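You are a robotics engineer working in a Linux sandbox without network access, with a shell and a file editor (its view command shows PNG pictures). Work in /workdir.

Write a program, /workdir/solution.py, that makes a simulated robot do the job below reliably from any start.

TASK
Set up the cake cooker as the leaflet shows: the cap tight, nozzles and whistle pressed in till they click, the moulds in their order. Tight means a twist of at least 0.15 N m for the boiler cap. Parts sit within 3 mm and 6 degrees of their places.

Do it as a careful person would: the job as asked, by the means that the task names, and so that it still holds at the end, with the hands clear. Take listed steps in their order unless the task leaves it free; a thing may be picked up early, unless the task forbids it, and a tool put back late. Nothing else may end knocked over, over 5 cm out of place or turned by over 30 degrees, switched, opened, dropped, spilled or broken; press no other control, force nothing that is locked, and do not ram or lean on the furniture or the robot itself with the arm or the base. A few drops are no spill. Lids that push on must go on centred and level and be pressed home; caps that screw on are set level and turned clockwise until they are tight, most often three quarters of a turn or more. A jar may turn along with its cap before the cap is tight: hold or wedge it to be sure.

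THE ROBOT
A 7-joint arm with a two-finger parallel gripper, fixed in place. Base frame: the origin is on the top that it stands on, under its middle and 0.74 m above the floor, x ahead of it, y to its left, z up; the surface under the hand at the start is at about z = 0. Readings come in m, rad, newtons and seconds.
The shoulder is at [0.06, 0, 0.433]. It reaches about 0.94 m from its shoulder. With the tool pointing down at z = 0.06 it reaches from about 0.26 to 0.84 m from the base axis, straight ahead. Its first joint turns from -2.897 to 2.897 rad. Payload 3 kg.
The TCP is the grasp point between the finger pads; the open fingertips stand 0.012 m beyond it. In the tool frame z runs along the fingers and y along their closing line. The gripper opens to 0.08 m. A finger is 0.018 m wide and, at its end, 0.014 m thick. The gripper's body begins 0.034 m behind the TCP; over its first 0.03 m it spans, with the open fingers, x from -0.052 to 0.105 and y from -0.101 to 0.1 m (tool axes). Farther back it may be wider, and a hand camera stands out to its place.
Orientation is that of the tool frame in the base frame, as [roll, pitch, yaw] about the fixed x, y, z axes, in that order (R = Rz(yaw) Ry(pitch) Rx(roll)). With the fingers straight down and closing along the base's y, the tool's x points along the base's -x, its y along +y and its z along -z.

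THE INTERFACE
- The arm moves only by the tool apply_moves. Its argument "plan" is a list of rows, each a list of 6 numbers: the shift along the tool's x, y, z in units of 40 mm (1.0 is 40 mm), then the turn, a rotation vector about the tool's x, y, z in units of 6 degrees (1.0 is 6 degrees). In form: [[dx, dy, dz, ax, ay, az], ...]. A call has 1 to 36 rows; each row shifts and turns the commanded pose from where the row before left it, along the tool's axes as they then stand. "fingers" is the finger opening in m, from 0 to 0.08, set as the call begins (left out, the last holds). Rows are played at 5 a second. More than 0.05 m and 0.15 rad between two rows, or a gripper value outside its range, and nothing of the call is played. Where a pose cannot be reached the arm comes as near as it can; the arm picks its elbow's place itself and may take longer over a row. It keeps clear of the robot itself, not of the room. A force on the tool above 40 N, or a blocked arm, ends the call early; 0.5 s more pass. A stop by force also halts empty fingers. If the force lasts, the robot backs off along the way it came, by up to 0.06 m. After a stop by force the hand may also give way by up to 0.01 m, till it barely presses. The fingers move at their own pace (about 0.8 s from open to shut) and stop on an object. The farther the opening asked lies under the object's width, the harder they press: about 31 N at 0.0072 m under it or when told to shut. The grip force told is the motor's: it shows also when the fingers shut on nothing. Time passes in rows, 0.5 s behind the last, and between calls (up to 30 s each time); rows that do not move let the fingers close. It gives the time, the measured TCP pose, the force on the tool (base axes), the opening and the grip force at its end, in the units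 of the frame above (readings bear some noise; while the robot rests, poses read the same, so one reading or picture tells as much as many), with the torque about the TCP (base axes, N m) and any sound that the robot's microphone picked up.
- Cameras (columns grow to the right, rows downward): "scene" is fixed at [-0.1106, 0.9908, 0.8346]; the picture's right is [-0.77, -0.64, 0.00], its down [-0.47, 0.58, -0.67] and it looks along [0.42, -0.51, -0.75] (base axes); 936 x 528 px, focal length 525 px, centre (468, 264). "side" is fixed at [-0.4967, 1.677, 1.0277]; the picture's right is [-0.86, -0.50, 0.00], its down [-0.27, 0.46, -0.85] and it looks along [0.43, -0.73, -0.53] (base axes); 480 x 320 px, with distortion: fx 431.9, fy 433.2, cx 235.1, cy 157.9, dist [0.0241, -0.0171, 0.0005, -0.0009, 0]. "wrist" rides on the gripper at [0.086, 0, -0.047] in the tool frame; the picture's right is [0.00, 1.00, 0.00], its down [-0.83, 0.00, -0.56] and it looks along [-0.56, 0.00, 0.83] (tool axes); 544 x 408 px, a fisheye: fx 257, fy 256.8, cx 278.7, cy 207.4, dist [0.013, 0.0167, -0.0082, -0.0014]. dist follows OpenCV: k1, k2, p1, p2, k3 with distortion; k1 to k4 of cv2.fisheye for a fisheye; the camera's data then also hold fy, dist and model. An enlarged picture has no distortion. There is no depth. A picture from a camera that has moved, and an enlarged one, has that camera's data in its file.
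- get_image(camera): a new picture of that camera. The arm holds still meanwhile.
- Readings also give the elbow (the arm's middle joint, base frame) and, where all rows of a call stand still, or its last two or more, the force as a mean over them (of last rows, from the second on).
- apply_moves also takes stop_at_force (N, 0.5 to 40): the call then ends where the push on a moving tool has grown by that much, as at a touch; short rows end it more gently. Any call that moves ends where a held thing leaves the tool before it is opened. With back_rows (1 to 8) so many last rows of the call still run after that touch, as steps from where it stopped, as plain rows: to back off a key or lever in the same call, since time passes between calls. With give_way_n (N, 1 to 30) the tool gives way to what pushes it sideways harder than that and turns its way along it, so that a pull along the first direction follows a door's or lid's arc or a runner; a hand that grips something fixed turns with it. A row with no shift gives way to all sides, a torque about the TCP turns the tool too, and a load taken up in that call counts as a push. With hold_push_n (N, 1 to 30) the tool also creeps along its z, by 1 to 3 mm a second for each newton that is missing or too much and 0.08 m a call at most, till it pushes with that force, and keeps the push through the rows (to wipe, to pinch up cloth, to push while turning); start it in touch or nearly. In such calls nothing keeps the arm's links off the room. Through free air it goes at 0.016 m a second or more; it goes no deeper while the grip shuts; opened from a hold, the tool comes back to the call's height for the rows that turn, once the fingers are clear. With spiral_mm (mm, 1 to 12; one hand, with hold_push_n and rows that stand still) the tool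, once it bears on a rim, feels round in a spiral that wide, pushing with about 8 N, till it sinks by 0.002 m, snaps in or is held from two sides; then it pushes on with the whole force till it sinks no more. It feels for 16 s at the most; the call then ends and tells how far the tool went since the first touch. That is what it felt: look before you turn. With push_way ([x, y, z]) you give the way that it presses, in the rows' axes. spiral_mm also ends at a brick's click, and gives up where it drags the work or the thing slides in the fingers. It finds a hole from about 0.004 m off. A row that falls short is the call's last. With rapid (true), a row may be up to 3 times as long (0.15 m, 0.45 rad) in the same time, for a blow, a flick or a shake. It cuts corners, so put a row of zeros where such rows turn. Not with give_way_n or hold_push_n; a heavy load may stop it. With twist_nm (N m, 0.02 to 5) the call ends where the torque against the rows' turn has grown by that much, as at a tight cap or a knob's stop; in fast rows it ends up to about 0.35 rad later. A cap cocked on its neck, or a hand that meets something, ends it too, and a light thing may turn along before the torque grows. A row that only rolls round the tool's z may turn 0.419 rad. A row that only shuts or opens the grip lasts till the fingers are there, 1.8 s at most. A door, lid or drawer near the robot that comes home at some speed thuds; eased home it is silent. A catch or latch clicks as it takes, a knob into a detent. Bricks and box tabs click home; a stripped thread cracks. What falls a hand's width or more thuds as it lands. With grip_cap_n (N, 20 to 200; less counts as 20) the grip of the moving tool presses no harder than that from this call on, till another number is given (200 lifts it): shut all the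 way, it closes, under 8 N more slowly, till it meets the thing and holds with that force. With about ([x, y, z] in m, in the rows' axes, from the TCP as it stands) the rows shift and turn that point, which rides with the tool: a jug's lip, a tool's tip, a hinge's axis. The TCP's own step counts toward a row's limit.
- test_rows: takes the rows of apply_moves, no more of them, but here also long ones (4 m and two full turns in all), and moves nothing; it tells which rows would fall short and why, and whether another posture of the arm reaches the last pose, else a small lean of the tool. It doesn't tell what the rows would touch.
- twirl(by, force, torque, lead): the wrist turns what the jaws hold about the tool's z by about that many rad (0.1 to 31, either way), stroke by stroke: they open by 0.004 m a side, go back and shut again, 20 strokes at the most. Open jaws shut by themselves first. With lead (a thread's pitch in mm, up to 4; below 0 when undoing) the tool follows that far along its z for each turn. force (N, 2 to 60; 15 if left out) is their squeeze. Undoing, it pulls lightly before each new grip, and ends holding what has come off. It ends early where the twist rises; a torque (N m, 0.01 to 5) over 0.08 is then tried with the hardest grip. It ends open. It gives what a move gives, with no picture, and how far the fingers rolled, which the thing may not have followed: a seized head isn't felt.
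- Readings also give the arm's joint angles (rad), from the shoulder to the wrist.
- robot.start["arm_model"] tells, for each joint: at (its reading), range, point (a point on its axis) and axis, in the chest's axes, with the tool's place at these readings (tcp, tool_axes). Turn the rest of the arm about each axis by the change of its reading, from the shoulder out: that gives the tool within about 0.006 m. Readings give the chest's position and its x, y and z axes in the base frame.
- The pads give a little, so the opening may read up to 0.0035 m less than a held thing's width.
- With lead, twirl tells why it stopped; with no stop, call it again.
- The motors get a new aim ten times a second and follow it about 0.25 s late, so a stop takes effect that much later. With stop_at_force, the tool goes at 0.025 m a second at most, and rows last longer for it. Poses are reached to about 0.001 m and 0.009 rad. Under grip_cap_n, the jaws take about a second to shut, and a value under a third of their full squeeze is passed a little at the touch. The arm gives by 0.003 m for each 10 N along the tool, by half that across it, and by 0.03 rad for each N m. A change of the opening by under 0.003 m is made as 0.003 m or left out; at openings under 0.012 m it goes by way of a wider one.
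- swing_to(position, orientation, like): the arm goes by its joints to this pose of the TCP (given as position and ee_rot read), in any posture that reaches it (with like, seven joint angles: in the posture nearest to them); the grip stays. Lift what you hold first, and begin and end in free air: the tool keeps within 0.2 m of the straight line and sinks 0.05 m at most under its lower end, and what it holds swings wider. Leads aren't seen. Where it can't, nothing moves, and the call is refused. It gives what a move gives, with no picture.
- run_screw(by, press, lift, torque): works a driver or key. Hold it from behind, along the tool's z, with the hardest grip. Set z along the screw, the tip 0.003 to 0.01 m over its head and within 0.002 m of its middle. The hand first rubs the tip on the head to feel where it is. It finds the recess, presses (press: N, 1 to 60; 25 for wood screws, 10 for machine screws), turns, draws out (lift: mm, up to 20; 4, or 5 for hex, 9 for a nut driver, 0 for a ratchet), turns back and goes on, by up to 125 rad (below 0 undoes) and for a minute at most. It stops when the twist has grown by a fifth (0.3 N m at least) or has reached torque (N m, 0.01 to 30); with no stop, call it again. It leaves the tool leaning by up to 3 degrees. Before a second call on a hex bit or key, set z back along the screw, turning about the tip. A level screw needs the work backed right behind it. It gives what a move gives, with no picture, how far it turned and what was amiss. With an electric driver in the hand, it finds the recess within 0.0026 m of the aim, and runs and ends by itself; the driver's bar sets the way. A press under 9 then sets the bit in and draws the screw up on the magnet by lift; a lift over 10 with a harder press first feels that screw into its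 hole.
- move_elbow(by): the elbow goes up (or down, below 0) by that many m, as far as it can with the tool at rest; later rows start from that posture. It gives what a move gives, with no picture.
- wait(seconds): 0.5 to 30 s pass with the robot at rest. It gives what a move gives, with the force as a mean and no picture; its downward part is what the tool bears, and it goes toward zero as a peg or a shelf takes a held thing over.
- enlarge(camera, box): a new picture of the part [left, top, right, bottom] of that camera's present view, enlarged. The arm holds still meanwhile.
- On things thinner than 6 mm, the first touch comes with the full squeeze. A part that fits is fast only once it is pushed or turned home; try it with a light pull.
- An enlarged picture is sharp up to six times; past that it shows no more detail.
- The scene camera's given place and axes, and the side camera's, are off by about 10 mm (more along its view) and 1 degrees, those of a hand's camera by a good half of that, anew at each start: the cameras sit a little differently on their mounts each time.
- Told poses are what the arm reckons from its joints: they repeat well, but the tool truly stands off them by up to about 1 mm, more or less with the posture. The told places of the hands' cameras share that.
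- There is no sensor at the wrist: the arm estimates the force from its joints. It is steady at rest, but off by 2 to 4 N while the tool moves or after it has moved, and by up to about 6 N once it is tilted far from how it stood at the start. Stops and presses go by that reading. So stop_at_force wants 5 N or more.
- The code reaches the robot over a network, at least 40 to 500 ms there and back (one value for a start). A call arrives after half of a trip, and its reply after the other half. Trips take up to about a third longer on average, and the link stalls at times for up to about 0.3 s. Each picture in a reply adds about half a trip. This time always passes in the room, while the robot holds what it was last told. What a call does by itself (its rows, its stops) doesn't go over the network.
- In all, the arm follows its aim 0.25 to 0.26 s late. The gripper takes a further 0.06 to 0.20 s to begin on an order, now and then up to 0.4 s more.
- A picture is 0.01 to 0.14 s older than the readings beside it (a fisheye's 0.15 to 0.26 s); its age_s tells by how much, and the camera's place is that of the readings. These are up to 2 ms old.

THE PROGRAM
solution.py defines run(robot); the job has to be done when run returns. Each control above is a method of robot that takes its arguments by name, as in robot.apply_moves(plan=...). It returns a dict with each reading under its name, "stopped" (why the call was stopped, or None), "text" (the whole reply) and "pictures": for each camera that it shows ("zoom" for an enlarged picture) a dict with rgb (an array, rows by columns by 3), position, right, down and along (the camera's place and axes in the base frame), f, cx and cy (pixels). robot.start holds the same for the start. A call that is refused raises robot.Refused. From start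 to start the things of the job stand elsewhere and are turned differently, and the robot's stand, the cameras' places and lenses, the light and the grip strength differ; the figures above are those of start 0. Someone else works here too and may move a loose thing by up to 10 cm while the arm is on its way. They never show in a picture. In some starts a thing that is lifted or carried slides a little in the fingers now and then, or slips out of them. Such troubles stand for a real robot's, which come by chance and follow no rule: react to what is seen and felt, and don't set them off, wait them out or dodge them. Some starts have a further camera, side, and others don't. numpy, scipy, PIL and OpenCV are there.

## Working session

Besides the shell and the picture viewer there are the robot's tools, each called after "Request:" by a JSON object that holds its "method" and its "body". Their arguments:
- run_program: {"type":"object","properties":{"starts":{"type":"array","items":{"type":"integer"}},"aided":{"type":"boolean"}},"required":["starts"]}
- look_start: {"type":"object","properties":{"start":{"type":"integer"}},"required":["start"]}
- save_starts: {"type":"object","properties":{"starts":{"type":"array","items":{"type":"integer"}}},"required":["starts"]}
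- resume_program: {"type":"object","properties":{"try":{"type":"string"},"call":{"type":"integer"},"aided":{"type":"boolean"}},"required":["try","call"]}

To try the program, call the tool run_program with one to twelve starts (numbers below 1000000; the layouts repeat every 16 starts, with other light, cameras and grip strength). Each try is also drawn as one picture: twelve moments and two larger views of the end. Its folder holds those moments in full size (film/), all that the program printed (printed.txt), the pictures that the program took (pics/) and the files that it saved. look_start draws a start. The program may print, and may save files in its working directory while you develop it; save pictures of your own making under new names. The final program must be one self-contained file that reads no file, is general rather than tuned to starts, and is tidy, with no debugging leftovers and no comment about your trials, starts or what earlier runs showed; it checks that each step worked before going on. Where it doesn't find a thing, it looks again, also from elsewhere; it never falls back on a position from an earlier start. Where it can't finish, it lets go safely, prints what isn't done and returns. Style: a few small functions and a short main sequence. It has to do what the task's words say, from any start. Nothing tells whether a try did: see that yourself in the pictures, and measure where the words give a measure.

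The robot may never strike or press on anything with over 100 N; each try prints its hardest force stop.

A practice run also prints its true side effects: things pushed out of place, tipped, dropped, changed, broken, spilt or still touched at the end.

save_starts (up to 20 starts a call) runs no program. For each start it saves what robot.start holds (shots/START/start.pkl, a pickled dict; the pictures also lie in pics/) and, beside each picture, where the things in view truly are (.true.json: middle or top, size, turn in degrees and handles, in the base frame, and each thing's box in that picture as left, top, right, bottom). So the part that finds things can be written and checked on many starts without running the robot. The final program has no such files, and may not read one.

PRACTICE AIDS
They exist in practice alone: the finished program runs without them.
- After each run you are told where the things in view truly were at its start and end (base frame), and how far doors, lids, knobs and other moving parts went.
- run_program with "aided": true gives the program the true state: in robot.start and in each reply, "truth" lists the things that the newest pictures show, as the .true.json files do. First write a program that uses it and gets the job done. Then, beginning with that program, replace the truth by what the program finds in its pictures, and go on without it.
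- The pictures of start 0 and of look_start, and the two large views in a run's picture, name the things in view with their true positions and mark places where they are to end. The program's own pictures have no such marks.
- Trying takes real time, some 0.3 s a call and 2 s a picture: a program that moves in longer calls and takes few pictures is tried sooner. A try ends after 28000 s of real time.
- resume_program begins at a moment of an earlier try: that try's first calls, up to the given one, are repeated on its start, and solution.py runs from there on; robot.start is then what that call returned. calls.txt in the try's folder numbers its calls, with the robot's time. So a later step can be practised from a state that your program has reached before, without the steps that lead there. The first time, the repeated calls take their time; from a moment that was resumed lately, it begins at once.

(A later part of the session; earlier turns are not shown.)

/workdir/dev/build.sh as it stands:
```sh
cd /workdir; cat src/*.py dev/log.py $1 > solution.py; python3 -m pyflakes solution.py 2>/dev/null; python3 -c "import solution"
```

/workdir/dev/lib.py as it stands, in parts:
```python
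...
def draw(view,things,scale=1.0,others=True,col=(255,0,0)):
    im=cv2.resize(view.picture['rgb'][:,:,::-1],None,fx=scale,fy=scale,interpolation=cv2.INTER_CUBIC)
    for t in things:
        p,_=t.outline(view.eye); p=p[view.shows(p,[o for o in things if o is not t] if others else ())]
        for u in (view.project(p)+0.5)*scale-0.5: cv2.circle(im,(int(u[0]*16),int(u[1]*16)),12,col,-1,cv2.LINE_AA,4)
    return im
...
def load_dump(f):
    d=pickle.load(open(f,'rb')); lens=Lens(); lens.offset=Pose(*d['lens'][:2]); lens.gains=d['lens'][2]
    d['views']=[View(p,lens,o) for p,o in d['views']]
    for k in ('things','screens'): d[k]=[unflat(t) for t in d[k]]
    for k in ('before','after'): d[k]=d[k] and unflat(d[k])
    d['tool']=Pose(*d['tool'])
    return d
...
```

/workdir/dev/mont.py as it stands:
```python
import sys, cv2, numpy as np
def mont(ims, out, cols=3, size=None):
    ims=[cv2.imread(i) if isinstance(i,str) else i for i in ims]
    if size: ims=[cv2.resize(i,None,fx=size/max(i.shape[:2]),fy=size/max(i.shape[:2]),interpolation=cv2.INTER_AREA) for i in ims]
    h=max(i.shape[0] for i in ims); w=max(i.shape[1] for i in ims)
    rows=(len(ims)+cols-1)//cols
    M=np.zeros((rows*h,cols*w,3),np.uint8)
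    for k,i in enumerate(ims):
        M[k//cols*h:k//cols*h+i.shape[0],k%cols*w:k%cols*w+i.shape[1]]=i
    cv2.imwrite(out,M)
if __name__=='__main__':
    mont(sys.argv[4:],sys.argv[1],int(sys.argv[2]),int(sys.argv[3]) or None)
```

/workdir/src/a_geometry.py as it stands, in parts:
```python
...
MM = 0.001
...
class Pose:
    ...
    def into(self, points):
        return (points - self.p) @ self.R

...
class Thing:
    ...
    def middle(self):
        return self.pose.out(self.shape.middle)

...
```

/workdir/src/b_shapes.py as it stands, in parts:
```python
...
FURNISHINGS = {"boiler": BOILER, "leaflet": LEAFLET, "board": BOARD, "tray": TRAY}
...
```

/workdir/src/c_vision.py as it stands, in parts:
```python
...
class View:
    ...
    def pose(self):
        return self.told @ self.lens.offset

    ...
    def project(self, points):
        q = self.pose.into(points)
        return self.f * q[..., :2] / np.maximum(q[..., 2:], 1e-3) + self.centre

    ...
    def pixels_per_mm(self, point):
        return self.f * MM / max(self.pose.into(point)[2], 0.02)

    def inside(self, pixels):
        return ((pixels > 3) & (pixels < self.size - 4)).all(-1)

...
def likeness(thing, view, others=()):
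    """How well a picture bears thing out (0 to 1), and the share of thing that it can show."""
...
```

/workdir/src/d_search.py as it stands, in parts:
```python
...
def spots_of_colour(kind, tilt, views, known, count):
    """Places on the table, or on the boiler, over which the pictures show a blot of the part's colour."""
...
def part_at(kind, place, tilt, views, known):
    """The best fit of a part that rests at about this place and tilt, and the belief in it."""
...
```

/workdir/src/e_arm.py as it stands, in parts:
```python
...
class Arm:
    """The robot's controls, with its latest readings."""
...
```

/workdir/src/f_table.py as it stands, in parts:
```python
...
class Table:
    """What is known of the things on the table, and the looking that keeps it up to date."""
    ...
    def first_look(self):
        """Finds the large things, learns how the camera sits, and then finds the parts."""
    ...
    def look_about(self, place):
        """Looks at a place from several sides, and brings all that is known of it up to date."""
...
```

```bash
cd /workdir && cat >> dev/lib.py <<'EOF'
def crops(views,point,things=(),half=0.06,size=330):
    out=[]
    for v in views:
        if not v.inside(v.project(point)) or v.pose.into(point)[2]<0.03: continue
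        r=half/MM*v.pixels_per_mm(point); k=size/2/r
        im=draw(v,things,k); c=(v.project(point)*k).astype(int); P=size
        out.append(np.pad(im,((P,P),(P,P),(0,0)))[c[1]+P-size//2:c[1]+P+size//2,c[0]+P-size//2:c[0]+P+size//2])
    return out
EOF
ls runs/014_start3/*stock* | head -5; ls runs/014_start2/*stock*; python3 - <<'EOF'
exec(open('/workdir/dev/lib.py').read())
f3=sorted(glob.glob('runs/014_start3/*stock*')); f2=sorted(glob.glob('runs/014_start2/*stock*'))
ims=[]
d=load_dump(f3[1]); n=[t for t in d['things'] if t.kind=='nozzle' and abs(t.middle[1]-0.694)<0.01]
ims+=crops(d['views'],n[0].middle,n)
print([likeness(n[0],v,[]) for v in d['views']])
d=load_dump(f3[0]); ims+=crops(d['views'],np.array([0.392,0.737,0.05]),half=0.08)[:5]
d=load_dump(f2[0]); ims+=crops(d['views'],np.array([0.184,0.802,0.018]))[-3:]
ims+=crops(d['views'],np.array([0.168,0.682,0.024]))[-3:]
d=load_dump(f2[2]); ims+=crops(d['views'],np.array([0.184,0.802,0.018]))[-3:]
mont(ims,'dev/m.png',5)
EOF
```

```text
runs/014_start3/d001_stock.pkl
runs/014_start3/d007_stock.pkl
runs/014_start3/d014_stock.pkl
runs/014_start3/d026_stock.pkl
runs/014_start3/d028_stock.pkl
runs/014_start2/d001_stock.pkl
runs/014_start2/d007_stock.pkl
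runs/014_start2/d032_stock.pkl
runs/014_start2/d033_stock.pkl
runs/014_start2/d034_stock.pkl
runs/014_start2/d035_stock.pkl
runs/014_start2/d036_stock.pkl
runs/014_start2/d037_stock.pkl
runs/014_start2/d038_stock.pkl
runs/014_start2/d039_stock.pkl
runs/014_start2/d040_stock.pkl
runs/014_start2/d041_stock.pkl
runs/014_start2/d042_stock.pkl
[(0.0, 0.0), (np.float64(0.3345376733069619), np.float64(1.0)), (0.0, 0.0)]
```

View /workdir/dev/m.png

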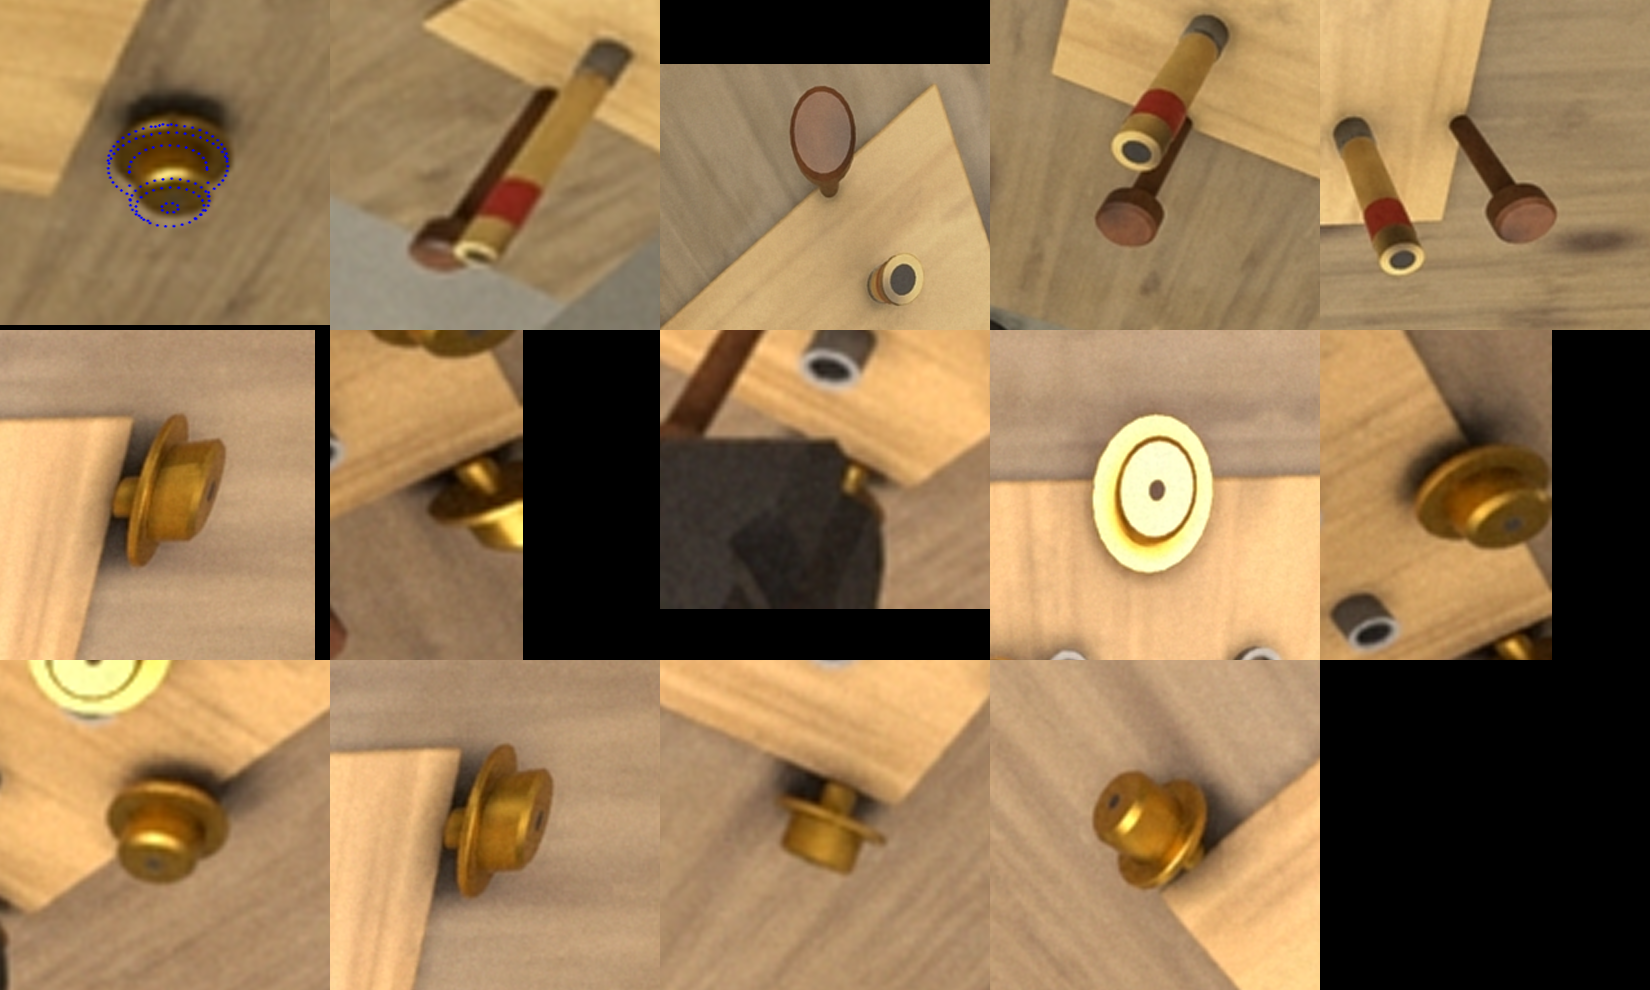

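```bash
cd /workdir && cat >> dev/log.py <<'EOF'


def _picture(self, point, radius, old=Arm.picture):
    class Spy:
        start = self.robot.start
        def enlarge(_, **k):
            r = robot.enlarge(**k)
            r['pictures']['zoom']['truth'] = r.get('truth')
            return r
    robot, self.robot = self.robot, Spy()
    try:
        return old(self, point, radius)
    finally:
        self.robot = robot
Arm.picture = _picture
EOF
cat > dev/t7.py <<'EOF'
exec(open('/workdir/dev/lib.py').read())
def diag(f,kind,p,tilts):
    d=load_dump(f); views=d['views']; known=[t for t in d['things'] if np.linalg.norm(t.middle-p)>0.02 or t.kind in FURNISHINGS]
    print(f,kind,len(views))
    for tilt in tilts:
        sp=spots_of_colour(kind,tilt,views,known,30)
        dist=[np.linalg.norm((s-p)[:2])/MM for s in sp]; i=int(np.argmin(dist))
        print(' tilt',tilt,'rank',i,'off',round(dist[i],1),'z',sp[i][2],[(round(s,2),((t.middle-p)/MM).round(1),round(t.tilt)) for s,t in part_at(kind,sp[i],tilt,views,known)])
f3=sorted(glob.glob('runs/014_start3/*stock*')); f2=sorted(glob.glob('runs/014_start2/*stock*'))
diag(f3[0],'pusher',np.array([0.392,0.737,0.051]),[0])
diag(f2[0],'nozzle',np.array([0.184,0.802,0.018]),[0,35,49])
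diag(f2[2],'nozzle',np.array([0.184,0.802,0.018]),[0,35,49])
diag(f2[0],'nozzle',np.array([0.168,0.682,0.024]),[0,35])
EOF
python3 dev/t7.py | sed 's/np.float64//g'
```

```text
runs/014_start3/d001_stock.pkl pusher 12
 tilt 0 rank 0 off 3.2 z 0.0 [((0.37), array([ 0.7,  1.7, -4.7]), 0)]
runs/014_start2/d001_stock.pkl nozzle 19
 tilt 0 rank 3 off 5.4 z 0.0 [((0.21), array([-0.5, -0.6, -3.7]), 0)]
 tilt 35 rank 3 off 2.8 z 0.0 [((0.22), array([-4.5,  0.1, -3.7]), 34), ((0.25), array([-4.3,  0.5, -4.3]), 33)]
 tilt 49 rank 3 off 2.8 z 0.0 [((0.46), array([-0.9, -0.9, -0.1]), 50), ((0.23), array([ 1.6, -4. ,  0.6]), 47)]
runs/014_start2/d032_stock.pkl nozzle 3
 tilt 0 rank 0 off 2.8 z 0.0 [((0.22), array([-0.7,  0. , -3.7]), 0)]
 tilt 35 rank 0 off 2.2 z 0.0 [((0.25), array([-0.9, -2.7, -2.5]), 32), ((0.27), array([-1.6, -1.2, -3.6]), 33)]
 tilt 49 rank 0 off 2.8 z 0.0 [((0.58), array([-0.6, -2. ,  0.5]), 49), ((0.25), array([ 1.6, -4.3,  0.8]), 47)]
runs/014_start2/d001_stock.pkl nozzle 19
 tilt 0 rank 2 off 3.6 z 0.009000000000000001 [((0.4), array([ 0.5, -1.6,  0.3]), 0)]
 tilt 35 rank 2 off 2.0 z 0.009000000000000001 [((0.28), array([-0.3, -0.1,  1.1]), 35), ((0.29), array([-0.7,  0.1, -1. ]), 34)]
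```

```bash
cd /workdir && cat > probes/survey.py <<'EOF'

def run(robot):
    table = Table(Arm(robot))
    table.first_look()
    for kind in ('board', 'tray'):
        table.look_about(table.furnishings[kind].middle)
    print(len(table.loose))
EOF
sh dev/build.sh probes/survey.py; cat dev/t5.py
```

```text
exec(open('/workdir/dev/lib.py').read())
ims=[]
W=['cap','whistle','pusher']+['nozzle']*3+['green mould','pink mould','yellow mould']+['lid']*3
for f in sorted(glob.glob('/workdir/runs/006*/survey.pkl')):
    D,views,T,F=load_cal(f); t0=time.time()
    P=find_parts(W,views,F); line=f'{f[-20:-11]} {time.time()-t0:.0f}s n={len(P)} '
    for p in P:
        c=[t for t in T if t.kind==p.kind]; t=min(c,key=lambda t:np.linalg.norm(t.middle-p.middle))
        sc=[s for s,q in find_parts.candidates if q is p][0]
        line+=f'{p.kind[:3]} {sc:.2f} {np.linalg.norm(t.middle-p.middle)/MM:.0f}'+(f' {p.tilt:.0f}/{t.true_tilt}' if t.true_tilt or p.tilt>1 else '')+'; '
    print(line)
    print('      rejected:',[(q.kind[:3],round(float(s),2),int(q.tilt),int(min(np.linalg.norm(q.middle-p.middle) for p in P)/MM)) for s,q in sorted(find_parts.candidates,key=lambda c:-c[0]) if q not in P and not any(q.kind==p.kind and angle_between(q.pose.axis,p.pose.axis)<8 and np.linalg.norm(q.middle-p.middle)<0.005 for p in P)][:7])
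    ims.append(draw(views[4],F[:2]+P,1.5)[250:,:])
mont(ims,'/workdir/dev/m.png',2)
```

Request:
{"method": "run_program", "body": {"starts": [37,38,39,40,41,42,43,44,45,46,47,34], "aided": true}}

```text
start 37: the program ran to its end; ended at 75 s after 51 calls; force stops 0; side effects: none; picture: runs/015_start37/film.png
truly, at the start (base frame, m): cake boiler middle [0.276, 0.307, 0.05], turned -85.0 degrees; green bamboo mould middle [0.38, 0.02, 0.038], turned -90.0 degrees; mould lid middle [0.25, 0.1, 0.023], turned -90.0 degrees; pink bamboo mould middle [0.38, -0.06, 0.038], turned -90.0 degrees; mould lid middle [0.25, 0.02, 0.023], turned -90.0 degrees; yellow bamboo mould middle [0.438, 0.318, 0.034], turned -110.0 degrees; mould lid middle [0.25, -0.06, 0.023], turned -90.0 degrees; cake pusher middle [0.311, 0.717, 0.051], turned 107.0 degrees; steam nozzle middle [0.213, 0.575, 0.024], turned -90.0 degrees; steam nozzle middle [0.196, 0.489, 0.024], turned 77.0 degrees; steam nozzle middle [0.126, 0.695, 0.015], turned 140.0 degrees; boiler cap middle [0.421, 0.41, 0.009], turned -20.0 degrees; bamboo whistle middle [0.375, 0.673, 0.059], turned -92.0 degrees; mould tray middle [0.31, 0.02, 0.007], turned -90.0 degrees; cake cooker leaflet middle [0.582, 0.352, 0.133], turned -88.0 degrees
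truly, at the end (base frame, m): cake boiler middle [0.276, 0.307, 0.05], turned -85.0 degrees; green bamboo mould middle [0.38, 0.02, 0.038], turned -90.0 degrees; mould lid middle [0.25, 0.1, 0.023], turned -90.0 degrees; pink bamboo mould middle [0.38, -0.06, 0.038], turned -90.0 degrees; mould lid middle [0.25, 0.02, 0.023], turned -90.0 degrees; yellow bamboo mould middle [0.438, 0.318, 0.034], turned -110.0 degrees; mould lid middle [0.25, -0.06, 0.023], turned -90.0 degrees; cake pusher middle [0.311, 0.717, 0.051], turned 107.0 degrees; steam nozzle middle [0.213, 0.575, 0.024], turned -90.0 degrees; steam nozzle middle [0.196, 0.489, 0.024], turned 77.0 degrees; steam nozzle middle [0.126, 0.695, 0.015], turned 140.0 degrees; boiler cap middle [0.421, 0.41, 0.009], turned -20.0 degrees; bamboo whistle middle [0.375, 0.673, 0.059], turned -92.0 degrees; mould tray middle [0.31, 0.02, 0.007], turned -90.0 degrees; cake cooker leaflet middle [0.582, 0.352, 0.133], turned -88.0 degrees
12

start 38: the program ran to its end; ended at 91 s after 59 calls; force stops 0; side effects: none; picture: runs/015_start38/film.png
truly, at the start (base frame, m): cake boiler middle [0.274, 0.254, 0.05], turned -96.0 degrees; green bamboo mould middle [0.38, -0.03, 0.038], turned -90.0 degrees; mould lid middle [0.25, 0.05, 0.023], turned -90.0 degrees; pink bamboo mould middle [0.38, -0.11, 0.038], turned -90.0 degrees; mould lid middle [0.25, -0.03, 0.023], turned -90.0 degrees; yellow bamboo mould middle [0.357, 0.081, 0.038], turned -155.0 degrees; mould lid middle [0.25, -0.11, 0.023], turned -90.0 degrees; cake pusher middle [0.398, 0.676, 0.051], turned 140.0 degrees; steam nozzle middle [0.166, 0.619, 0.024], turned 158.0 degrees; steam nozzle middle [0.125,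 0.404, 0.015], turned -180.0 degrees; steam nozzle middle [0.239, 0.441, 0.024], turned -174.0 degrees; boiler cap middle [0.41, 0.279, 0.009], turned -18.0 degrees; bamboo whistle middle [0.395, 0.63, 0.059], turned -90.0 degrees; cake cooker leaflet middle [0.578, 0.308, 0.133], turned -89.0 degrees; nozzle board middle [0.31, 0.55, 0.013], turned -90.0 degrees
truly, at the end (base frame, m): cake boiler middle [0.274, 0.254, 0.05], turned -96.0 degrees; green bamboo mould middle [0.38, -0.03, 0.038], turned -90.0 degrees; mould lid middle [0.25, 0.05, 0.023], turned -90.0 degrees; pink bamboo mould middle [0.38, -0.11, 0.038], turned -90.0 degrees; mould lid middle [0.25, -0.03, 0.023], turned -90.0 degrees; yellow bamboo mould middle [0.357, 0.081, 0.038], turned -155.0 degrees; mould lid middle [0.25, -0.11, 0.023], turned -90.0 degrees; cake pusher middle [0.398, 0.676, 0.051], turned 140.0 degrees; steam nozzle middle [0.166, 0.619, 0.024], turned 158.0 degrees; steam nozzle middle [0.125, 0.404, 0.015], turned -180.0 degrees; steam nozzle middle [0.239, 0.441, 0.024], turned -174.0 degrees; boiler cap middle [0.41, 0.279, 0.009], turned -18.0 degrees; bamboo whistle middle [0.395, 0.63, 0.059], turned -90.0 degrees; mould tray middle [0.31, -0.03, 0.007], turned -90.0 degrees; cake cooker leaflet middle [0.578, 0.308, 0.133], turned -89.0 degrees
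12

start 39: the program ran to its end; ended at 98 s after 58 calls; force stops 0; side effects: none; picture: runs/015_start39/film.png
truly, at the start (base frame, m): cake boiler middle [0.27, 0.31, 0.05], turned -90.0 degrees; green bamboo mould middle [0.38, 0.02, 0.038], turned -90.0 degrees; mould lid middle [0.25, 0.1, 0.023], turned -90.0 degrees; pink bamboo mould middle [0.38, -0.06, 0.038], turned -90.0 degrees; mould lid middle [0.25, 0.02, 0.023], turned -90.0 degrees; yellow bamboo mould middle [0.408, 0.374, 0.034], turned -37.0 degrees; mould lid middle [0.25, -0.06, 0.023], turned -90.0 degrees; cake pusher middle [0.503, 0.7, 0.01], turned 83.0 degrees; steam nozzle middle [0.195, 0.71, 0.024], turned 77.0 degrees; steam nozzle middle [0.213, 0.636, 0.024], turned 161.0 degrees; steam nozzle middle [0.19, 0.533, 0.024], turned -175.0 degrees; boiler cap middle [0.432, 0.521, 0.018], turned 113.0 degrees; bamboo whistle middle [0.395, 0.68, 0.059], turned -90.0 degrees; nozzle board middle [0.31, 0.6, 0.013], turned -90.0 degrees
truly, at the end (base frame, m): cake boiler middle [0.27, 0.31, 0.05], turned -90.0 degrees; green bamboo mould middle [0.38, 0.02, 0.038], turned -90.0 degrees; mould lid middle [0.25, 0.1, 0.023], turned -90.0 degrees; pink bamboo mould middle [0.38, -0.06, 0.038], turned -90.0 degrees; mould lid middle [0.25, 0.02, 0.023], turned -90.0 degrees; yellow bamboo mould middle [0.408, 0.374, 0.034], turned -37.0 degrees; mould lid middle [0.25, -0.06, 0.023], turned -90.0 degrees; cake pusher middle [0.503, 0.7, 0.01], turned 83.0 degrees; steam nozzle middle [0.195, 0.71, 0.024], turned 77.0 degrees; steam nozzle middle [0.213, 0.636, 0.024], turned 161.0 degrees; steam nozzle middle [0.19, 0.533, 0.024], turned -175.0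 degrees; boiler cap middle [0.432, 0.521, 0.018], turned 113.0 degrees; bamboo whistle middle [0.395, 0.68, 0.059], turned -90.0 degrees; mould tray middle [0.31, 0.02, 0.007], turned -90.0 degrees; cake cooker leaflet middle [0.584, 0.281, 0.133], turned -91.0 degrees
12

start 40: the program ran to its end; ended at 92 s after 58 calls; force stops 0; side effects: none; picture: runs/015_start40/film.png
truly, at the start (base frame, m): cake boiler middle [0.274, 0.265, 0.05], turned -169.0 degrees; green bamboo mould middle [0.38, -0.03, 0.038], turned -90.0 degrees; mould lid middle [0.25, 0.05, 0.023], turned -90.0 degrees; pink bamboo mould middle [0.38, -0.11, 0.038], turned -90.0 degrees; mould lid middle [0.25, -0.03, 0.023], turned -90.0 degrees; yellow bamboo mould middle [0.404, 0.063, 0.038], turned -147.0 degrees; mould lid middle [0.25, -0.11, 0.023], turned -90.0 degrees; cake pusher middle [0.311, 0.53, 0.051], turned -165.0 degrees; steam nozzle middle [0.122, 0.582, 0.015], turned -7.0 degrees; steam nozzle middle [0.197, 0.651, 0.024], turned 158.0 degrees; steam nozzle middle [0.124, 0.647, 0.015], turned -17.0 degrees; boiler cap middle [0.274, 0.467, 0.018], turned 158.0 degrees; bamboo whistle middle [0.381, 0.617, 0.059], turned -90.0 degrees; nozzle board middle [0.296, 0.538, 0.013], turned -90.0 degrees; cake cooker leaflet middle [0.57, 0.26, 0.133], turned -90.0 degrees
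truly, at the end (base frame, m): cake boiler middle [0.274, 0.265, 0.05], turned -169.0 degrees; green bamboo mould middle [0.38, -0.03, 0.038], turned -90.0 degrees; mould lid middle [0.25, 0.05, 0.023], turned -90.0 degrees; pink bamboo mould middle [0.38, -0.11, 0.038], turned -90.0 degrees; mould lid middle [0.25, -0.03, 0.023], turned -90.0 degrees; yellow bamboo mould middle [0.404, 0.063, 0.038], turned -147.0 degrees; mould lid middle [0.25, -0.11, 0.023], turned -90.0 degrees; cake pusher middle [0.311, 0.53, 0.051], turned -165.0 degrees; steam nozzle middle [0.122, 0.582, 0.015], turned -7.0 degrees; steam nozzle middle [0.197, 0.651, 0.024], turned 158.0 degrees; steam nozzle middle [0.124, 0.647, 0.015], turned -17.0 degrees; boiler cap middle [0.274, 0.467, 0.018], turned 158.0 degrees; bamboo whistle middle [0.381, 0.617, 0.059], turned -90.0 degrees; mould tray middle [0.31, -0.03, 0.007], turned -90.0 degrees; cake cooker leaflet middle [0.57, 0.26, 0.133], turned -90.0 degrees
12

start 41: the program ran to its end; ended at 91 s after 55 calls; force stops 0; side effects: none; picture: runs/015_start41/film.png
truly, at the start (base frame, m): cake boiler middle [0.277, 0.335, 0.05], turned 10.0 degrees; green bamboo mould middle [0.38, 0.02, 0.038], turned -90.0 degrees; mould lid middle [0.25, 0.1, 0.023], turned -90.0 degrees; pink bamboo mould middle [0.38, -0.06, 0.038], turned -90.0 degrees; mould lid middle [0.25, 0.02, 0.023], turned -90.0 degrees; yellow bamboo mould middle [0.365, 0.186, 0.034], turned -20.0 degrees; mould lid middle [0.25, -0.06, 0.023], turned -90.0 degrees; cake pusher middle [0.503, 0.64, 0.01], turned -98.0 degrees; steam nozzle middle [0.246, 0.736, 0.024], turned 136.0 degrees; steam nozzle middle [0.233, 0.569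, 0.024], turned -170.0 degrees; steam nozzle middle [0.156, 0.75, 0.015], turned 179.0 degrees; boiler cap middle [0.418, 0.505, 0.018], turned 6.0 degrees; bamboo whistle middle [0.395, 0.68, 0.059], turned -90.0 degrees; cake cooker leaflet middle [0.57, 0.31, 0.133], turned -90.0 degrees; mould tray middle [0.31, 0.02, 0.007], turned -90.0 degrees
truly, at the end (base frame, m): cake boiler middle [0.277, 0.335, 0.05], turned 10.0 degrees; green bamboo mould middle [0.38, 0.02, 0.038], turned -90.0 degrees; mould lid middle [0.25, 0.1, 0.023], turned -90.0 degrees; pink bamboo mould middle [0.38, -0.06, 0.038], turned -90.0 degrees; mould lid middle [0.25, 0.02, 0.023], turned -90.0 degrees; yellow bamboo mould middle [0.365, 0.186, 0.034], turned -20.0 degrees; mould lid middle [0.25, -0.06, 0.023], turned -90.0 degrees; cake pusher middle [0.503, 0.64, 0.01], turned -98.0 degrees; steam nozzle middle [0.246, 0.736, 0.024], turned 136.0 degrees; steam nozzle middle [0.233, 0.569, 0.024], turned -170.0 degrees; steam nozzle middle [0.156, 0.75, 0.015], turned 179.0 degrees; boiler cap middle [0.418, 0.505, 0.018], turned 6.0 degrees; bamboo whistle middle [0.395, 0.68, 0.059], turned -90.0 degrees; mould tray middle [0.31, 0.02, 0.007], turned -90.0 degrees; cake cooker leaflet middle [0.57, 0.31, 0.133], turned -90.0 degrees
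12

start 42: the program ran to its end; ended at 103 s after 58 calls; force stops 0; side effects: none; picture: runs/015_start42/film.png
truly, at the start (base frame, m): cake boiler middle [0.317, 0.211, 0.05], turned -90.0 degrees; green bamboo mould middle [0.38, -0.08, 0.038], turned -90.0 degrees; mould lid middle [0.25, 0.0, 0.023], turned -90.0 degrees; pink bamboo mould middle [0.38, -0.16, 0.038], turned -90.0 degrees; mould lid middle [0.25, -0.08, 0.023], turned -90.0 degrees; yellow bamboo mould middle [0.353, 0.013, 0.038], turned 5.0 degrees; mould lid middle [0.25, -0.16, 0.023], turned -90.0 degrees; cake pusher middle [0.436, 0.565, 0.051], turned -68.0 degrees; steam nozzle middle [0.133, 0.54, 0.015], turned -60.0 degrees; steam nozzle middle [0.248, 0.384, 0.024], turned 177.0 degrees; steam nozzle middle [0.179, 0.383, 0.024], turned 64.0 degrees; boiler cap middle [0.411, 0.374, 0.018], turned 149.0 degrees; bamboo whistle middle [0.395, 0.58, 0.059], turned -90.0 degrees; cake cooker leaflet middle [0.584, 0.217, 0.133], turned -91.0 degrees; mould tray middle [0.31, -0.08, 0.007], turned -90.0 degrees
truly, at the end (base frame, m): cake boiler middle [0.317, 0.211, 0.05], turned -90.0 degrees; green bamboo mould middle [0.38, -0.08, 0.038], turned -90.0 degrees; mould lid middle [0.25, 0.0, 0.023], turned -90.0 degrees; pink bamboo mould middle [0.38, -0.16, 0.038], turned -90.0 degrees; mould lid middle [0.25, -0.08, 0.023], turned -90.0 degrees; yellow bamboo mould middle [0.353, 0.013, 0.038], turned 5.0 degrees; mould lid middle [0.25, -0.16, 0.023], turned -90.0 degrees; cake pusher middle [0.436, 0.565, 0.051], turned -68.0 degrees; steam nozzle middle [0.133, 0.54, 0.015], turned -60.0 degrees; steam nozzle middle [0.248, 0.384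, 0.024], turned 177.0 degrees; steam nozzle middle [0.179, 0.383, 0.024], turned 64.0 degrees; boiler cap middle [0.411, 0.374, 0.018], turned 149.0 degrees; bamboo whistle middle [0.395, 0.58, 0.059], turned -90.0 degrees; mould tray middle [0.31, -0.08, 0.007], turned -90.0 degrees; cake cooker leaflet middle [0.584, 0.217, 0.133], turned -91.0 degrees
12

start 43: the program crashed; ended at 45 s after 31 calls; force stops 0; side effects: none; picture: runs/015_start43/film.png
truly, at the start (base frame, m): cake boiler middle [0.27, 0.31, 0.05], turned -90.0 degrees; green bamboo mould middle [0.38, 0.02, 0.038], turned -90.0 degrees; mould lid middle [0.25, 0.1, 0.023], turned -90.0 degrees; pink bamboo mould middle [0.38, -0.06, 0.038], turned -90.0 degrees; mould lid middle [0.25, 0.02, 0.023], turned -90.0 degrees; yellow bamboo mould middle [0.394, 0.355, 0.034], turned -113.0 degrees; mould lid middle [0.25, -0.06, 0.023], turned -90.0 degrees; cake pusher middle [0.326, 0.545, 0.051], turned 162.0 degrees; steam nozzle middle [0.167, 0.733, 0.024], turned 107.0 degrees; steam nozzle middle [0.251, 0.686, 0.024], turned 8.0 degrees; steam nozzle middle [0.177, 0.489, 0.024], turned 90.0 degrees; boiler cap middle [0.428, 0.261, 0.009], turned -78.0 degrees; bamboo whistle middle [0.389, 0.675, 0.059], turned -91.0 degrees
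truly, at the end (base frame, m): cake boiler middle [0.27, 0.31, 0.05], turned -90.0 degrees; green bamboo mould middle [0.38, 0.02, 0.038], turned -90.0 degrees; mould lid middle [0.25, 0.1, 0.023], turned -90.0 degrees; pink bamboo mould middle [0.38, -0.06, 0.038], turned -90.0 degrees; mould lid middle [0.25, 0.02, 0.023], turned -90.0 degrees; yellow bamboo mould middle [0.394, 0.355, 0.034], turned -113.0 degrees; mould lid middle [0.25, -0.06, 0.023], turned -90.0 degrees; cake pusher middle [0.326, 0.545, 0.051], turned 162.0 degrees; steam nozzle middle [0.167, 0.733, 0.024], turned 107.0 degrees; steam nozzle middle [0.251, 0.686, 0.024], turned 8.0 degrees; steam nozzle middle [0.177, 0.489, 0.024], turned 90.0 degrees; boiler cap middle [0.428, 0.261, 0.009], turned -78.0 degrees; bamboo whistle middle [0.389, 0.675, 0.059], turned -91.0 degrees
Traceback (most recent call last):
  File "solution.py", line 1426, in run
    table.first_look()
    ~~~~~~~~~~~~~~~~^^
  File "solution.py", line 1099, in first_look
    raise Trouble(f"can't find the {lacking(list(FURNISHINGS), self.furnishings.values())[0]}")
<run_path>.Trouble: can't find the board

start 44: the program crashed; ended at 46 s after 31 calls; force stops 0; side effects: none; picture: runs/015_start44/film.png
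truly, at the start (base frame, m): cake boiler middle [0.349, -0.058, 0.05], turned -66.0 degrees; green bamboo mould middle [0.212, -0.325, 0.038], turned -135.0 degrees; mould lid middle [0.177, -0.177, 0.023], turned -135.0 degrees; pink bamboo mould middle [0.156, -0.382, 0.038], turned -135.0 degrees; mould lid middle [0.12, -0.233, 0.023], turned -135.0 degrees; yellow bamboo mould middle [0.261, -0.22, 0.038], turned -146.0 degrees; mould lid middle [0.064, -0.29, 0.023], turned -135.0 degrees; cake pusher middle [0.638, 0.018, 0.051], turned -125.0 degrees; steam nozzle middle [0.491, 0.298, 0.015], turned 33.0 degrees; steam nozzle middle [0.553, 0.225, 0.024], turned 20.0 degrees; steam nozzle middle [0.411, 0.158, 0.024], turned 167.0 degrees; boiler cap middle [0.489, 0.095, 0.018], turned -94.0 degrees; bamboo whistle middle [0.689, 0.131, 0.059], turned -135.0 degrees; cake cooker leaflet middle [0.551, -0.254, 0.133], turned -135.0 degrees; mould tray middle [0.163, -0.276, 0.007], turned -135.0 degrees
truly, at the end (base frame, m): cake boiler middle [0.349, -0.058, 0.05], turned -66.0 degrees; green bamboo mould middle [0.212, -0.325, 0.038], turned -135.0 degrees; mould lid middle [0.177, -0.177, 0.023], turned -135.0 degrees; pink bamboo mould middle [0.156, -0.382, 0.038], turned -135.0 degrees; mould lid middle [0.12, -0.233, 0.023], turned -135.0 degrees; yellow bamboo mould middle [0.261, -0.22, 0.038], turned -146.0 degrees; mould lid middle [0.064, -0.29, 0.023], turned -135.0 degrees; cake pusher middle [0.638, 0.018, 0.051], turned -125.0 degrees; steam nozzle middle [0.491, 0.298, 0.015], turned 33.0 degrees; steam nozzle middle [0.553, 0.225, 0.024], turned 20.0 degrees; steam nozzle middle [0.411, 0.158, 0.024], turned 167.0 degrees;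 boiler cap middle [0.489, 0.095, 0.018], turned -94.0 degrees; bamboo whistle middle [0.689, 0.131, 0.059], turned -135.0 degrees
Traceback (most recent call last):
  File "solution.py", line 1426, in run
    table.first_look()
    ~~~~~~~~~~~~~~~~^^
  File "solution.py", line 1099, in first_look
    raise Trouble(f"can't find the {lacking(list(FURNISHINGS), self.furnishings.values())[0]}")
<run_path>.Trouble: can't find the board

start 45: the program ran to its end; ended at 75 s after 51 calls; force stops 0; side effects: none; picture: runs/015_start45/film.png
truly, at the start (base frame, m): cake boiler middle [0.27, 0.31, 0.05], turned -90.0 degrees; green bamboo mould middle [0.38, 0.02, 0.038], turned -90.0 degrees; mould lid middle [0.25, 0.1, 0.023], turned -90.0 degrees; pink bamboo mould middle [0.38, -0.06, 0.038], turned -90.0 degrees; mould lid middle [0.25, 0.02, 0.023], turned -90.0 degrees; yellow bamboo mould middle [0.373, 0.111, 0.038], turned -70.0 degrees; mould lid middle [0.25, -0.06, 0.023], turned -90.0 degrees; cake pusher middle [0.304, 0.674, 0.051], turned -36.0 degrees; steam nozzle middle [0.229, 0.716, 0.024], turned 19.0 degrees; steam nozzle middle [0.174, 0.626, 0.024], turned -110.0 degrees; steam nozzle middle [0.172, 0.517, 0.024], turned 27.0 degrees; boiler cap middle [0.392, 0.379, 0.009], turned -104.0 degrees; bamboo whistle middle [0.379, 0.672, 0.059], turned -95.0 degrees; mould tray middle [0.31, 0.02, 0.007], turned -90.0 degrees
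truly, at the end (base frame, m): cake boiler middle [0.27, 0.31, 0.05], turned -90.0 degrees; green bamboo mould middle [0.38, 0.02, 0.038], turned -90.0 degrees; mould lid middle [0.25, 0.1, 0.023], turned -90.0 degrees; pink bamboo mould middle [0.38, -0.06, 0.038], turned -90.0 degrees; mould lid middle [0.25, 0.02, 0.023], turned -90.0 degrees; yellow bamboo mould middle [0.373, 0.111, 0.038], turned -70.0 degrees; mould lid middle [0.25, -0.06, 0.023], turned -90.0 degrees; cake pusher middle [0.304, 0.674, 0.051], turned -36.0 degrees; steam nozzle middle [0.229, 0.716, 0.024], turned 19.0 degrees; steam nozzle middle [0.174, 0.626, 0.024], turned -110.0 degrees; steam nozzle middle [0.172, 0.517, 0.024], turned 27.0 degrees; boiler cap middle [0.392, 0.379, 0.009], turned -104.0 degrees; bamboo whistle middle [0.379, 0.672, 0.059], turned -95.0 degrees; mould tray middle [0.31, 0.02, 0.007], turned -90.0 degrees
12

start 46: the program ran to its end; ended at 91 s after 58 calls; force stops 0; side effects: none; picture: runs/015_start46/film.png
truly, at the start (base frame, m): cake boiler middle [0.32, 0.209, 0.05], turned -73.0 degrees; green bamboo mould middle [0.38, -0.08, 0.038], turned -90.0 degrees; mould lid middle [0.25, 0.0, 0.023], turned -90.0 degrees; pink bamboo mould middle [0.38, -0.16, 0.038], turned -90.0 degrees; mould lid middle [0.25, -0.08, 0.023], turned -90.0 degrees; yellow bamboo mould middle [0.366, 0.001, 0.038], turned 40.0 degrees; mould lid middle [0.25, -0.16, 0.023], turned -90.0 degrees; cake pusher middle [0.45, 0.451, 0.051], turned 161.0 degrees; steam nozzle middle [0.152, 0.607, 0.015], turned 119.0 degrees; steam nozzle middle [0.194, 0.486, 0.024], turned 87.0 degrees; steam nozzle middle [0.21, 0.389, 0.024],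 turned -14.0 degrees; boiler cap middle [0.35, 0.428, 0.018], turned -74.0 degrees; bamboo whistle middle [0.395, 0.58, 0.059], turned -90.0 degrees; mould tray middle [0.31, -0.08, 0.007], turned -90.0 degrees; cake cooker leaflet middle [0.581, 0.228, 0.133], turned -90.0 degrees
truly, at the end (base frame, m): cake boiler middle [0.32, 0.209, 0.05], turned -73.0 degrees; green bamboo mould middle [0.38, -0.08, 0.038], turned -90.0 degrees; mould lid middle [0.25, 0.0, 0.023], turned -90.0 degrees; pink bamboo mould middle [0.38, -0.16, 0.038], turned -90.0 degrees; mould lid middle [0.25, -0.08, 0.023], turned -90.0 degrees; yellow bamboo mould middle [0.366, 0.001, 0.038], turned 40.0 degrees; mould lid middle [0.25, -0.16, 0.023], turned -90.0 degrees; cake pusher middle [0.45, 0.451, 0.051], turned 161.0 degrees; steam nozzle middle [0.152, 0.607, 0.015], turned 119.0 degrees; steam nozzle middle [0.194, 0.486, 0.024], turned 87.0 degrees; steam nozzle middle [0.21, 0.389, 0.024], turned -14.0 degrees; boiler cap middle [0.35, 0.428, 0.018], turned -74.0 degrees; bamboo whistle middle [0.395, 0.58, 0.059], turned -90.0 degrees; mould tray middle [0.31, -0.08, 0.007], turned -90.0 degrees; cake cooker leaflet middle [0.581, 0.228, 0.133], turned -90.0 degrees
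12

start 47: the program ran to its end; ended at 86 s after 56 calls; force stops 0; side effects: none; picture: runs/015_start47/film.png
truly, at the start (base frame, m): cake boiler middle [0.288, 0.319, 0.05], turned -88.0 degrees; green bamboo mould middle [0.38, 0.02, 0.038], turned -90.0 degrees; mould lid middle [0.25, 0.1, 0.023], turned -90.0 degrees; pink bamboo mould middle [0.38, -0.06, 0.038], turned -90.0 degrees; mould lid middle [0.25, 0.02, 0.023], turned -90.0 degrees; yellow bamboo mould middle [0.417, 0.201, 0.034], turned -6.0 degrees; mould lid middle [0.25, -0.06, 0.023], turned -90.0 degrees; cake pusher middle [0.411, 0.575, 0.051], turned 163.0 degrees; steam nozzle middle [0.235, 0.646, 0.024], turned 116.0 degrees; steam nozzle middle [0.128, 0.676, 0.015], turned 99.0 degrees; steam nozzle middle [0.194, 0.555, 0.024], turned -132.0 degrees; boiler cap middle [0.397, 0.499, 0.018], turned -113.0 degrees; bamboo whistle middle [0.395, 0.68, 0.059], turned -90.0 degrees; cake cooker leaflet middle [0.572, 0.313, 0.133], turned -90.0 degrees; mould tray middle [0.31, 0.02, 0.007], turned -90.0 degrees
truly, at the end (base frame, m): cake boiler middle [0.288, 0.319, 0.05], turned -88.0 degrees; green bamboo mould middle [0.38, 0.02, 0.038], turned -90.0 degrees; mould lid middle [0.25, 0.1, 0.023], turned -90.0 degrees; pink bamboo mould middle [0.38, -0.06, 0.038], turned -90.0 degrees; mould lid middle [0.25, 0.02, 0.023], turned -90.0 degrees; yellow bamboo mould middle [0.417, 0.201, 0.034], turned -6.0 degrees; mould lid middle [0.25, -0.06, 0.023], turned -90.0 degrees; cake pusher middle [0.411, 0.575, 0.051], turned 163.0 degrees; steam nozzle middle [0.235, 0.646, 0.024], turned 116.0 degrees; steam nozzle middle [0.128, 0.676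, 0.015], turned 99.0 degrees; steam nozzle middle [0.194, 0.555, 0.024], turned -132.0 degrees; boiler cap middle [0.397, 0.499, 0.018], turned -113.0 degrees; bamboo whistle middle [0.395, 0.68, 0.059], turned -90.0 degrees; mould tray middle [0.31, 0.02, 0.007], turned -90.0 degrees; cake cooker leaflet middle [0.572, 0.313, 0.133], turned -90.0 degrees
12

start 34: the program ran to its end; ended at 107 s after 58 calls; force stops 0; side effects: none; picture: runs/015_start34/film.png
truly, at the start (base frame, m): cake boiler middle [0.292, 0.367, 0.05], turned -93.0 degrees; green bamboo mould middle [0.38, 0.07, 0.038], turned -90.0 degrees; mould lid middle [0.25, 0.15, 0.023], turned -90.0 degrees; pink bamboo mould middle [0.38, -0.01, 0.038], turned -90.0 degrees; mould lid middle [0.25, 0.07, 0.023], turned -90.0 degrees; yellow bamboo mould middle [0.417, 0.186, 0.038], turned -52.0 degrees; mould lid middle [0.25, -0.01, 0.023], turned -90.0 degrees; cake pusher middle [0.26, 0.707, 0.051], turned 80.0 degrees; steam nozzle middle [0.184, 0.802, 0.018], turned 175.0 degrees; steam nozzle middle [0.168, 0.682, 0.024], turned -180.0 degrees; steam nozzle middle [0.239, 0.622, 0.024], turned 70.0 degrees; boiler cap middle [0.291, 0.546, 0.018], turned -94.0 degrees; bamboo whistle middle [0.395, 0.73, 0.059], turned -90.0 degrees; nozzle board middle [0.31, 0.65, 0.013], turned -90.0 degrees; cake cooker leaflet middle [0.575, 0.345, 0.133], turned -89.0 degrees
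truly, at the end (base frame, m): cake boiler middle [0.292, 0.367, 0.05], turned -93.0 degrees; green bamboo mould middle [0.38, 0.07, 0.038], turned -90.0 degrees; mould lid middle [0.25, 0.15, 0.023], turned -90.0 degrees; pink bamboo mould middle [0.38, -0.01, 0.038], turned -90.0 degrees; mould lid middle [0.25, 0.07, 0.023], turned -90.0 degrees; yellow bamboo mould middle [0.417, 0.186, 0.038], turned -52.0 degrees; mould lid middle [0.25, -0.01, 0.023], turned -90.0 degrees; cake pusher middle [0.26, 0.707, 0.051], turned 80.0 degrees; steam nozzle middle [0.184, 0.802, 0.018], turned 175.0 degrees; steam nozzle middle [0.168, 0.682, 0.024], turned -180.0 degrees; steam nozzle middle [0.239, 0.622, 0.024], turned 70.0 degrees; boiler cap middle [0.291, 0.546, 0.018], turned -94.0 degrees; bamboo whistle middle [0.395, 0.73, 0.059], turned -90.0 degrees; mould tray middle [0.31, 0.07, 0.007], turned -90.0 degrees; cake cooker leaflet middle [0.575, 0.345, 0.133], turned -89.0 degrees
11
```

```bash
cd /workdir; grep -h "board \[" runs/015_*/log.txt | head -30; ls runs/015_start43/pics | head -30; cat runs/015_start43/pics/$(ls runs/015_start43/pics | grep json | head -1) | head -c 600; python3 dev/mont.py dev/m.png 4 400 $(ls runs/015_start43/pics/*zoom*.png | head -4) $(ls runs/015_start44/pics/*zoom*.png | head -4) $(ls runs/015_start34/pics/*zoom*.png | head -4)
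```

```text
   board [ 0.3091  0.65   -0.    ] -89.9 0.49
   board [ 0.2873  0.595  -0.    ] -92.4 0.5
   board [ 0.312   0.5461 -0.    ] -90.1 0.49
   board [ 0.3099  0.5998 -0.    ] -89.9 0.67
   board [ 0.2952  0.5372 -0.    ] -90.3 0.62
   board [ 0.305   0.5985 -0.    ] -89.7 0.58
   board [ 0.3068  0.4947 -0.    ] -89.8 0.44
   board [ 0.3986  0.709  -0.    ] 130.5 0.2
   board [0.295  0.6011 0.    ] 0.4 0.17
   board [0.4699 0.324  0.    ] 129.6 0.12
   board [ 0.4451  0.1423 -0.    ] -48.6 0.13
   board [ 0.291   0.5962 -0.    ] -95.7 0.56
   board [ 0.3087  0.5004 -0.    ] -89.8 0.57
   board [ 0.3107  0.5973 -0.    ] -90.2 0.51
000_scene.json
000_scene.png
000_side.json
000_side.png
000_wrist.json
000_wrist.png
005_zoom.json
005_zoom.png
008_zoom.json
008_zoom.png
012_zoom.json
012_zoom.png
016_zoom.json
016_zoom.png
020_zoom.json
020_zoom.png
023_zoom.json
023_zoom.png
027_zoom.json
027_zoom.png
030_zoom.json
030_zoom.png
034_zoom.json
034_zoom.png
037_zoom.json
037_zoom.png
{"position": [-0.0028, 1.0219, 0.7361], "right": [-0.9015, -0.4329, 0.0], "down": [-0.2941, 0.6125, -0.7338], "along": [0.3176, -0.6614, -0.6794], "f": 506.7, "cx": 468.0, "cy": 264.0, "age_s": 0.034}
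```

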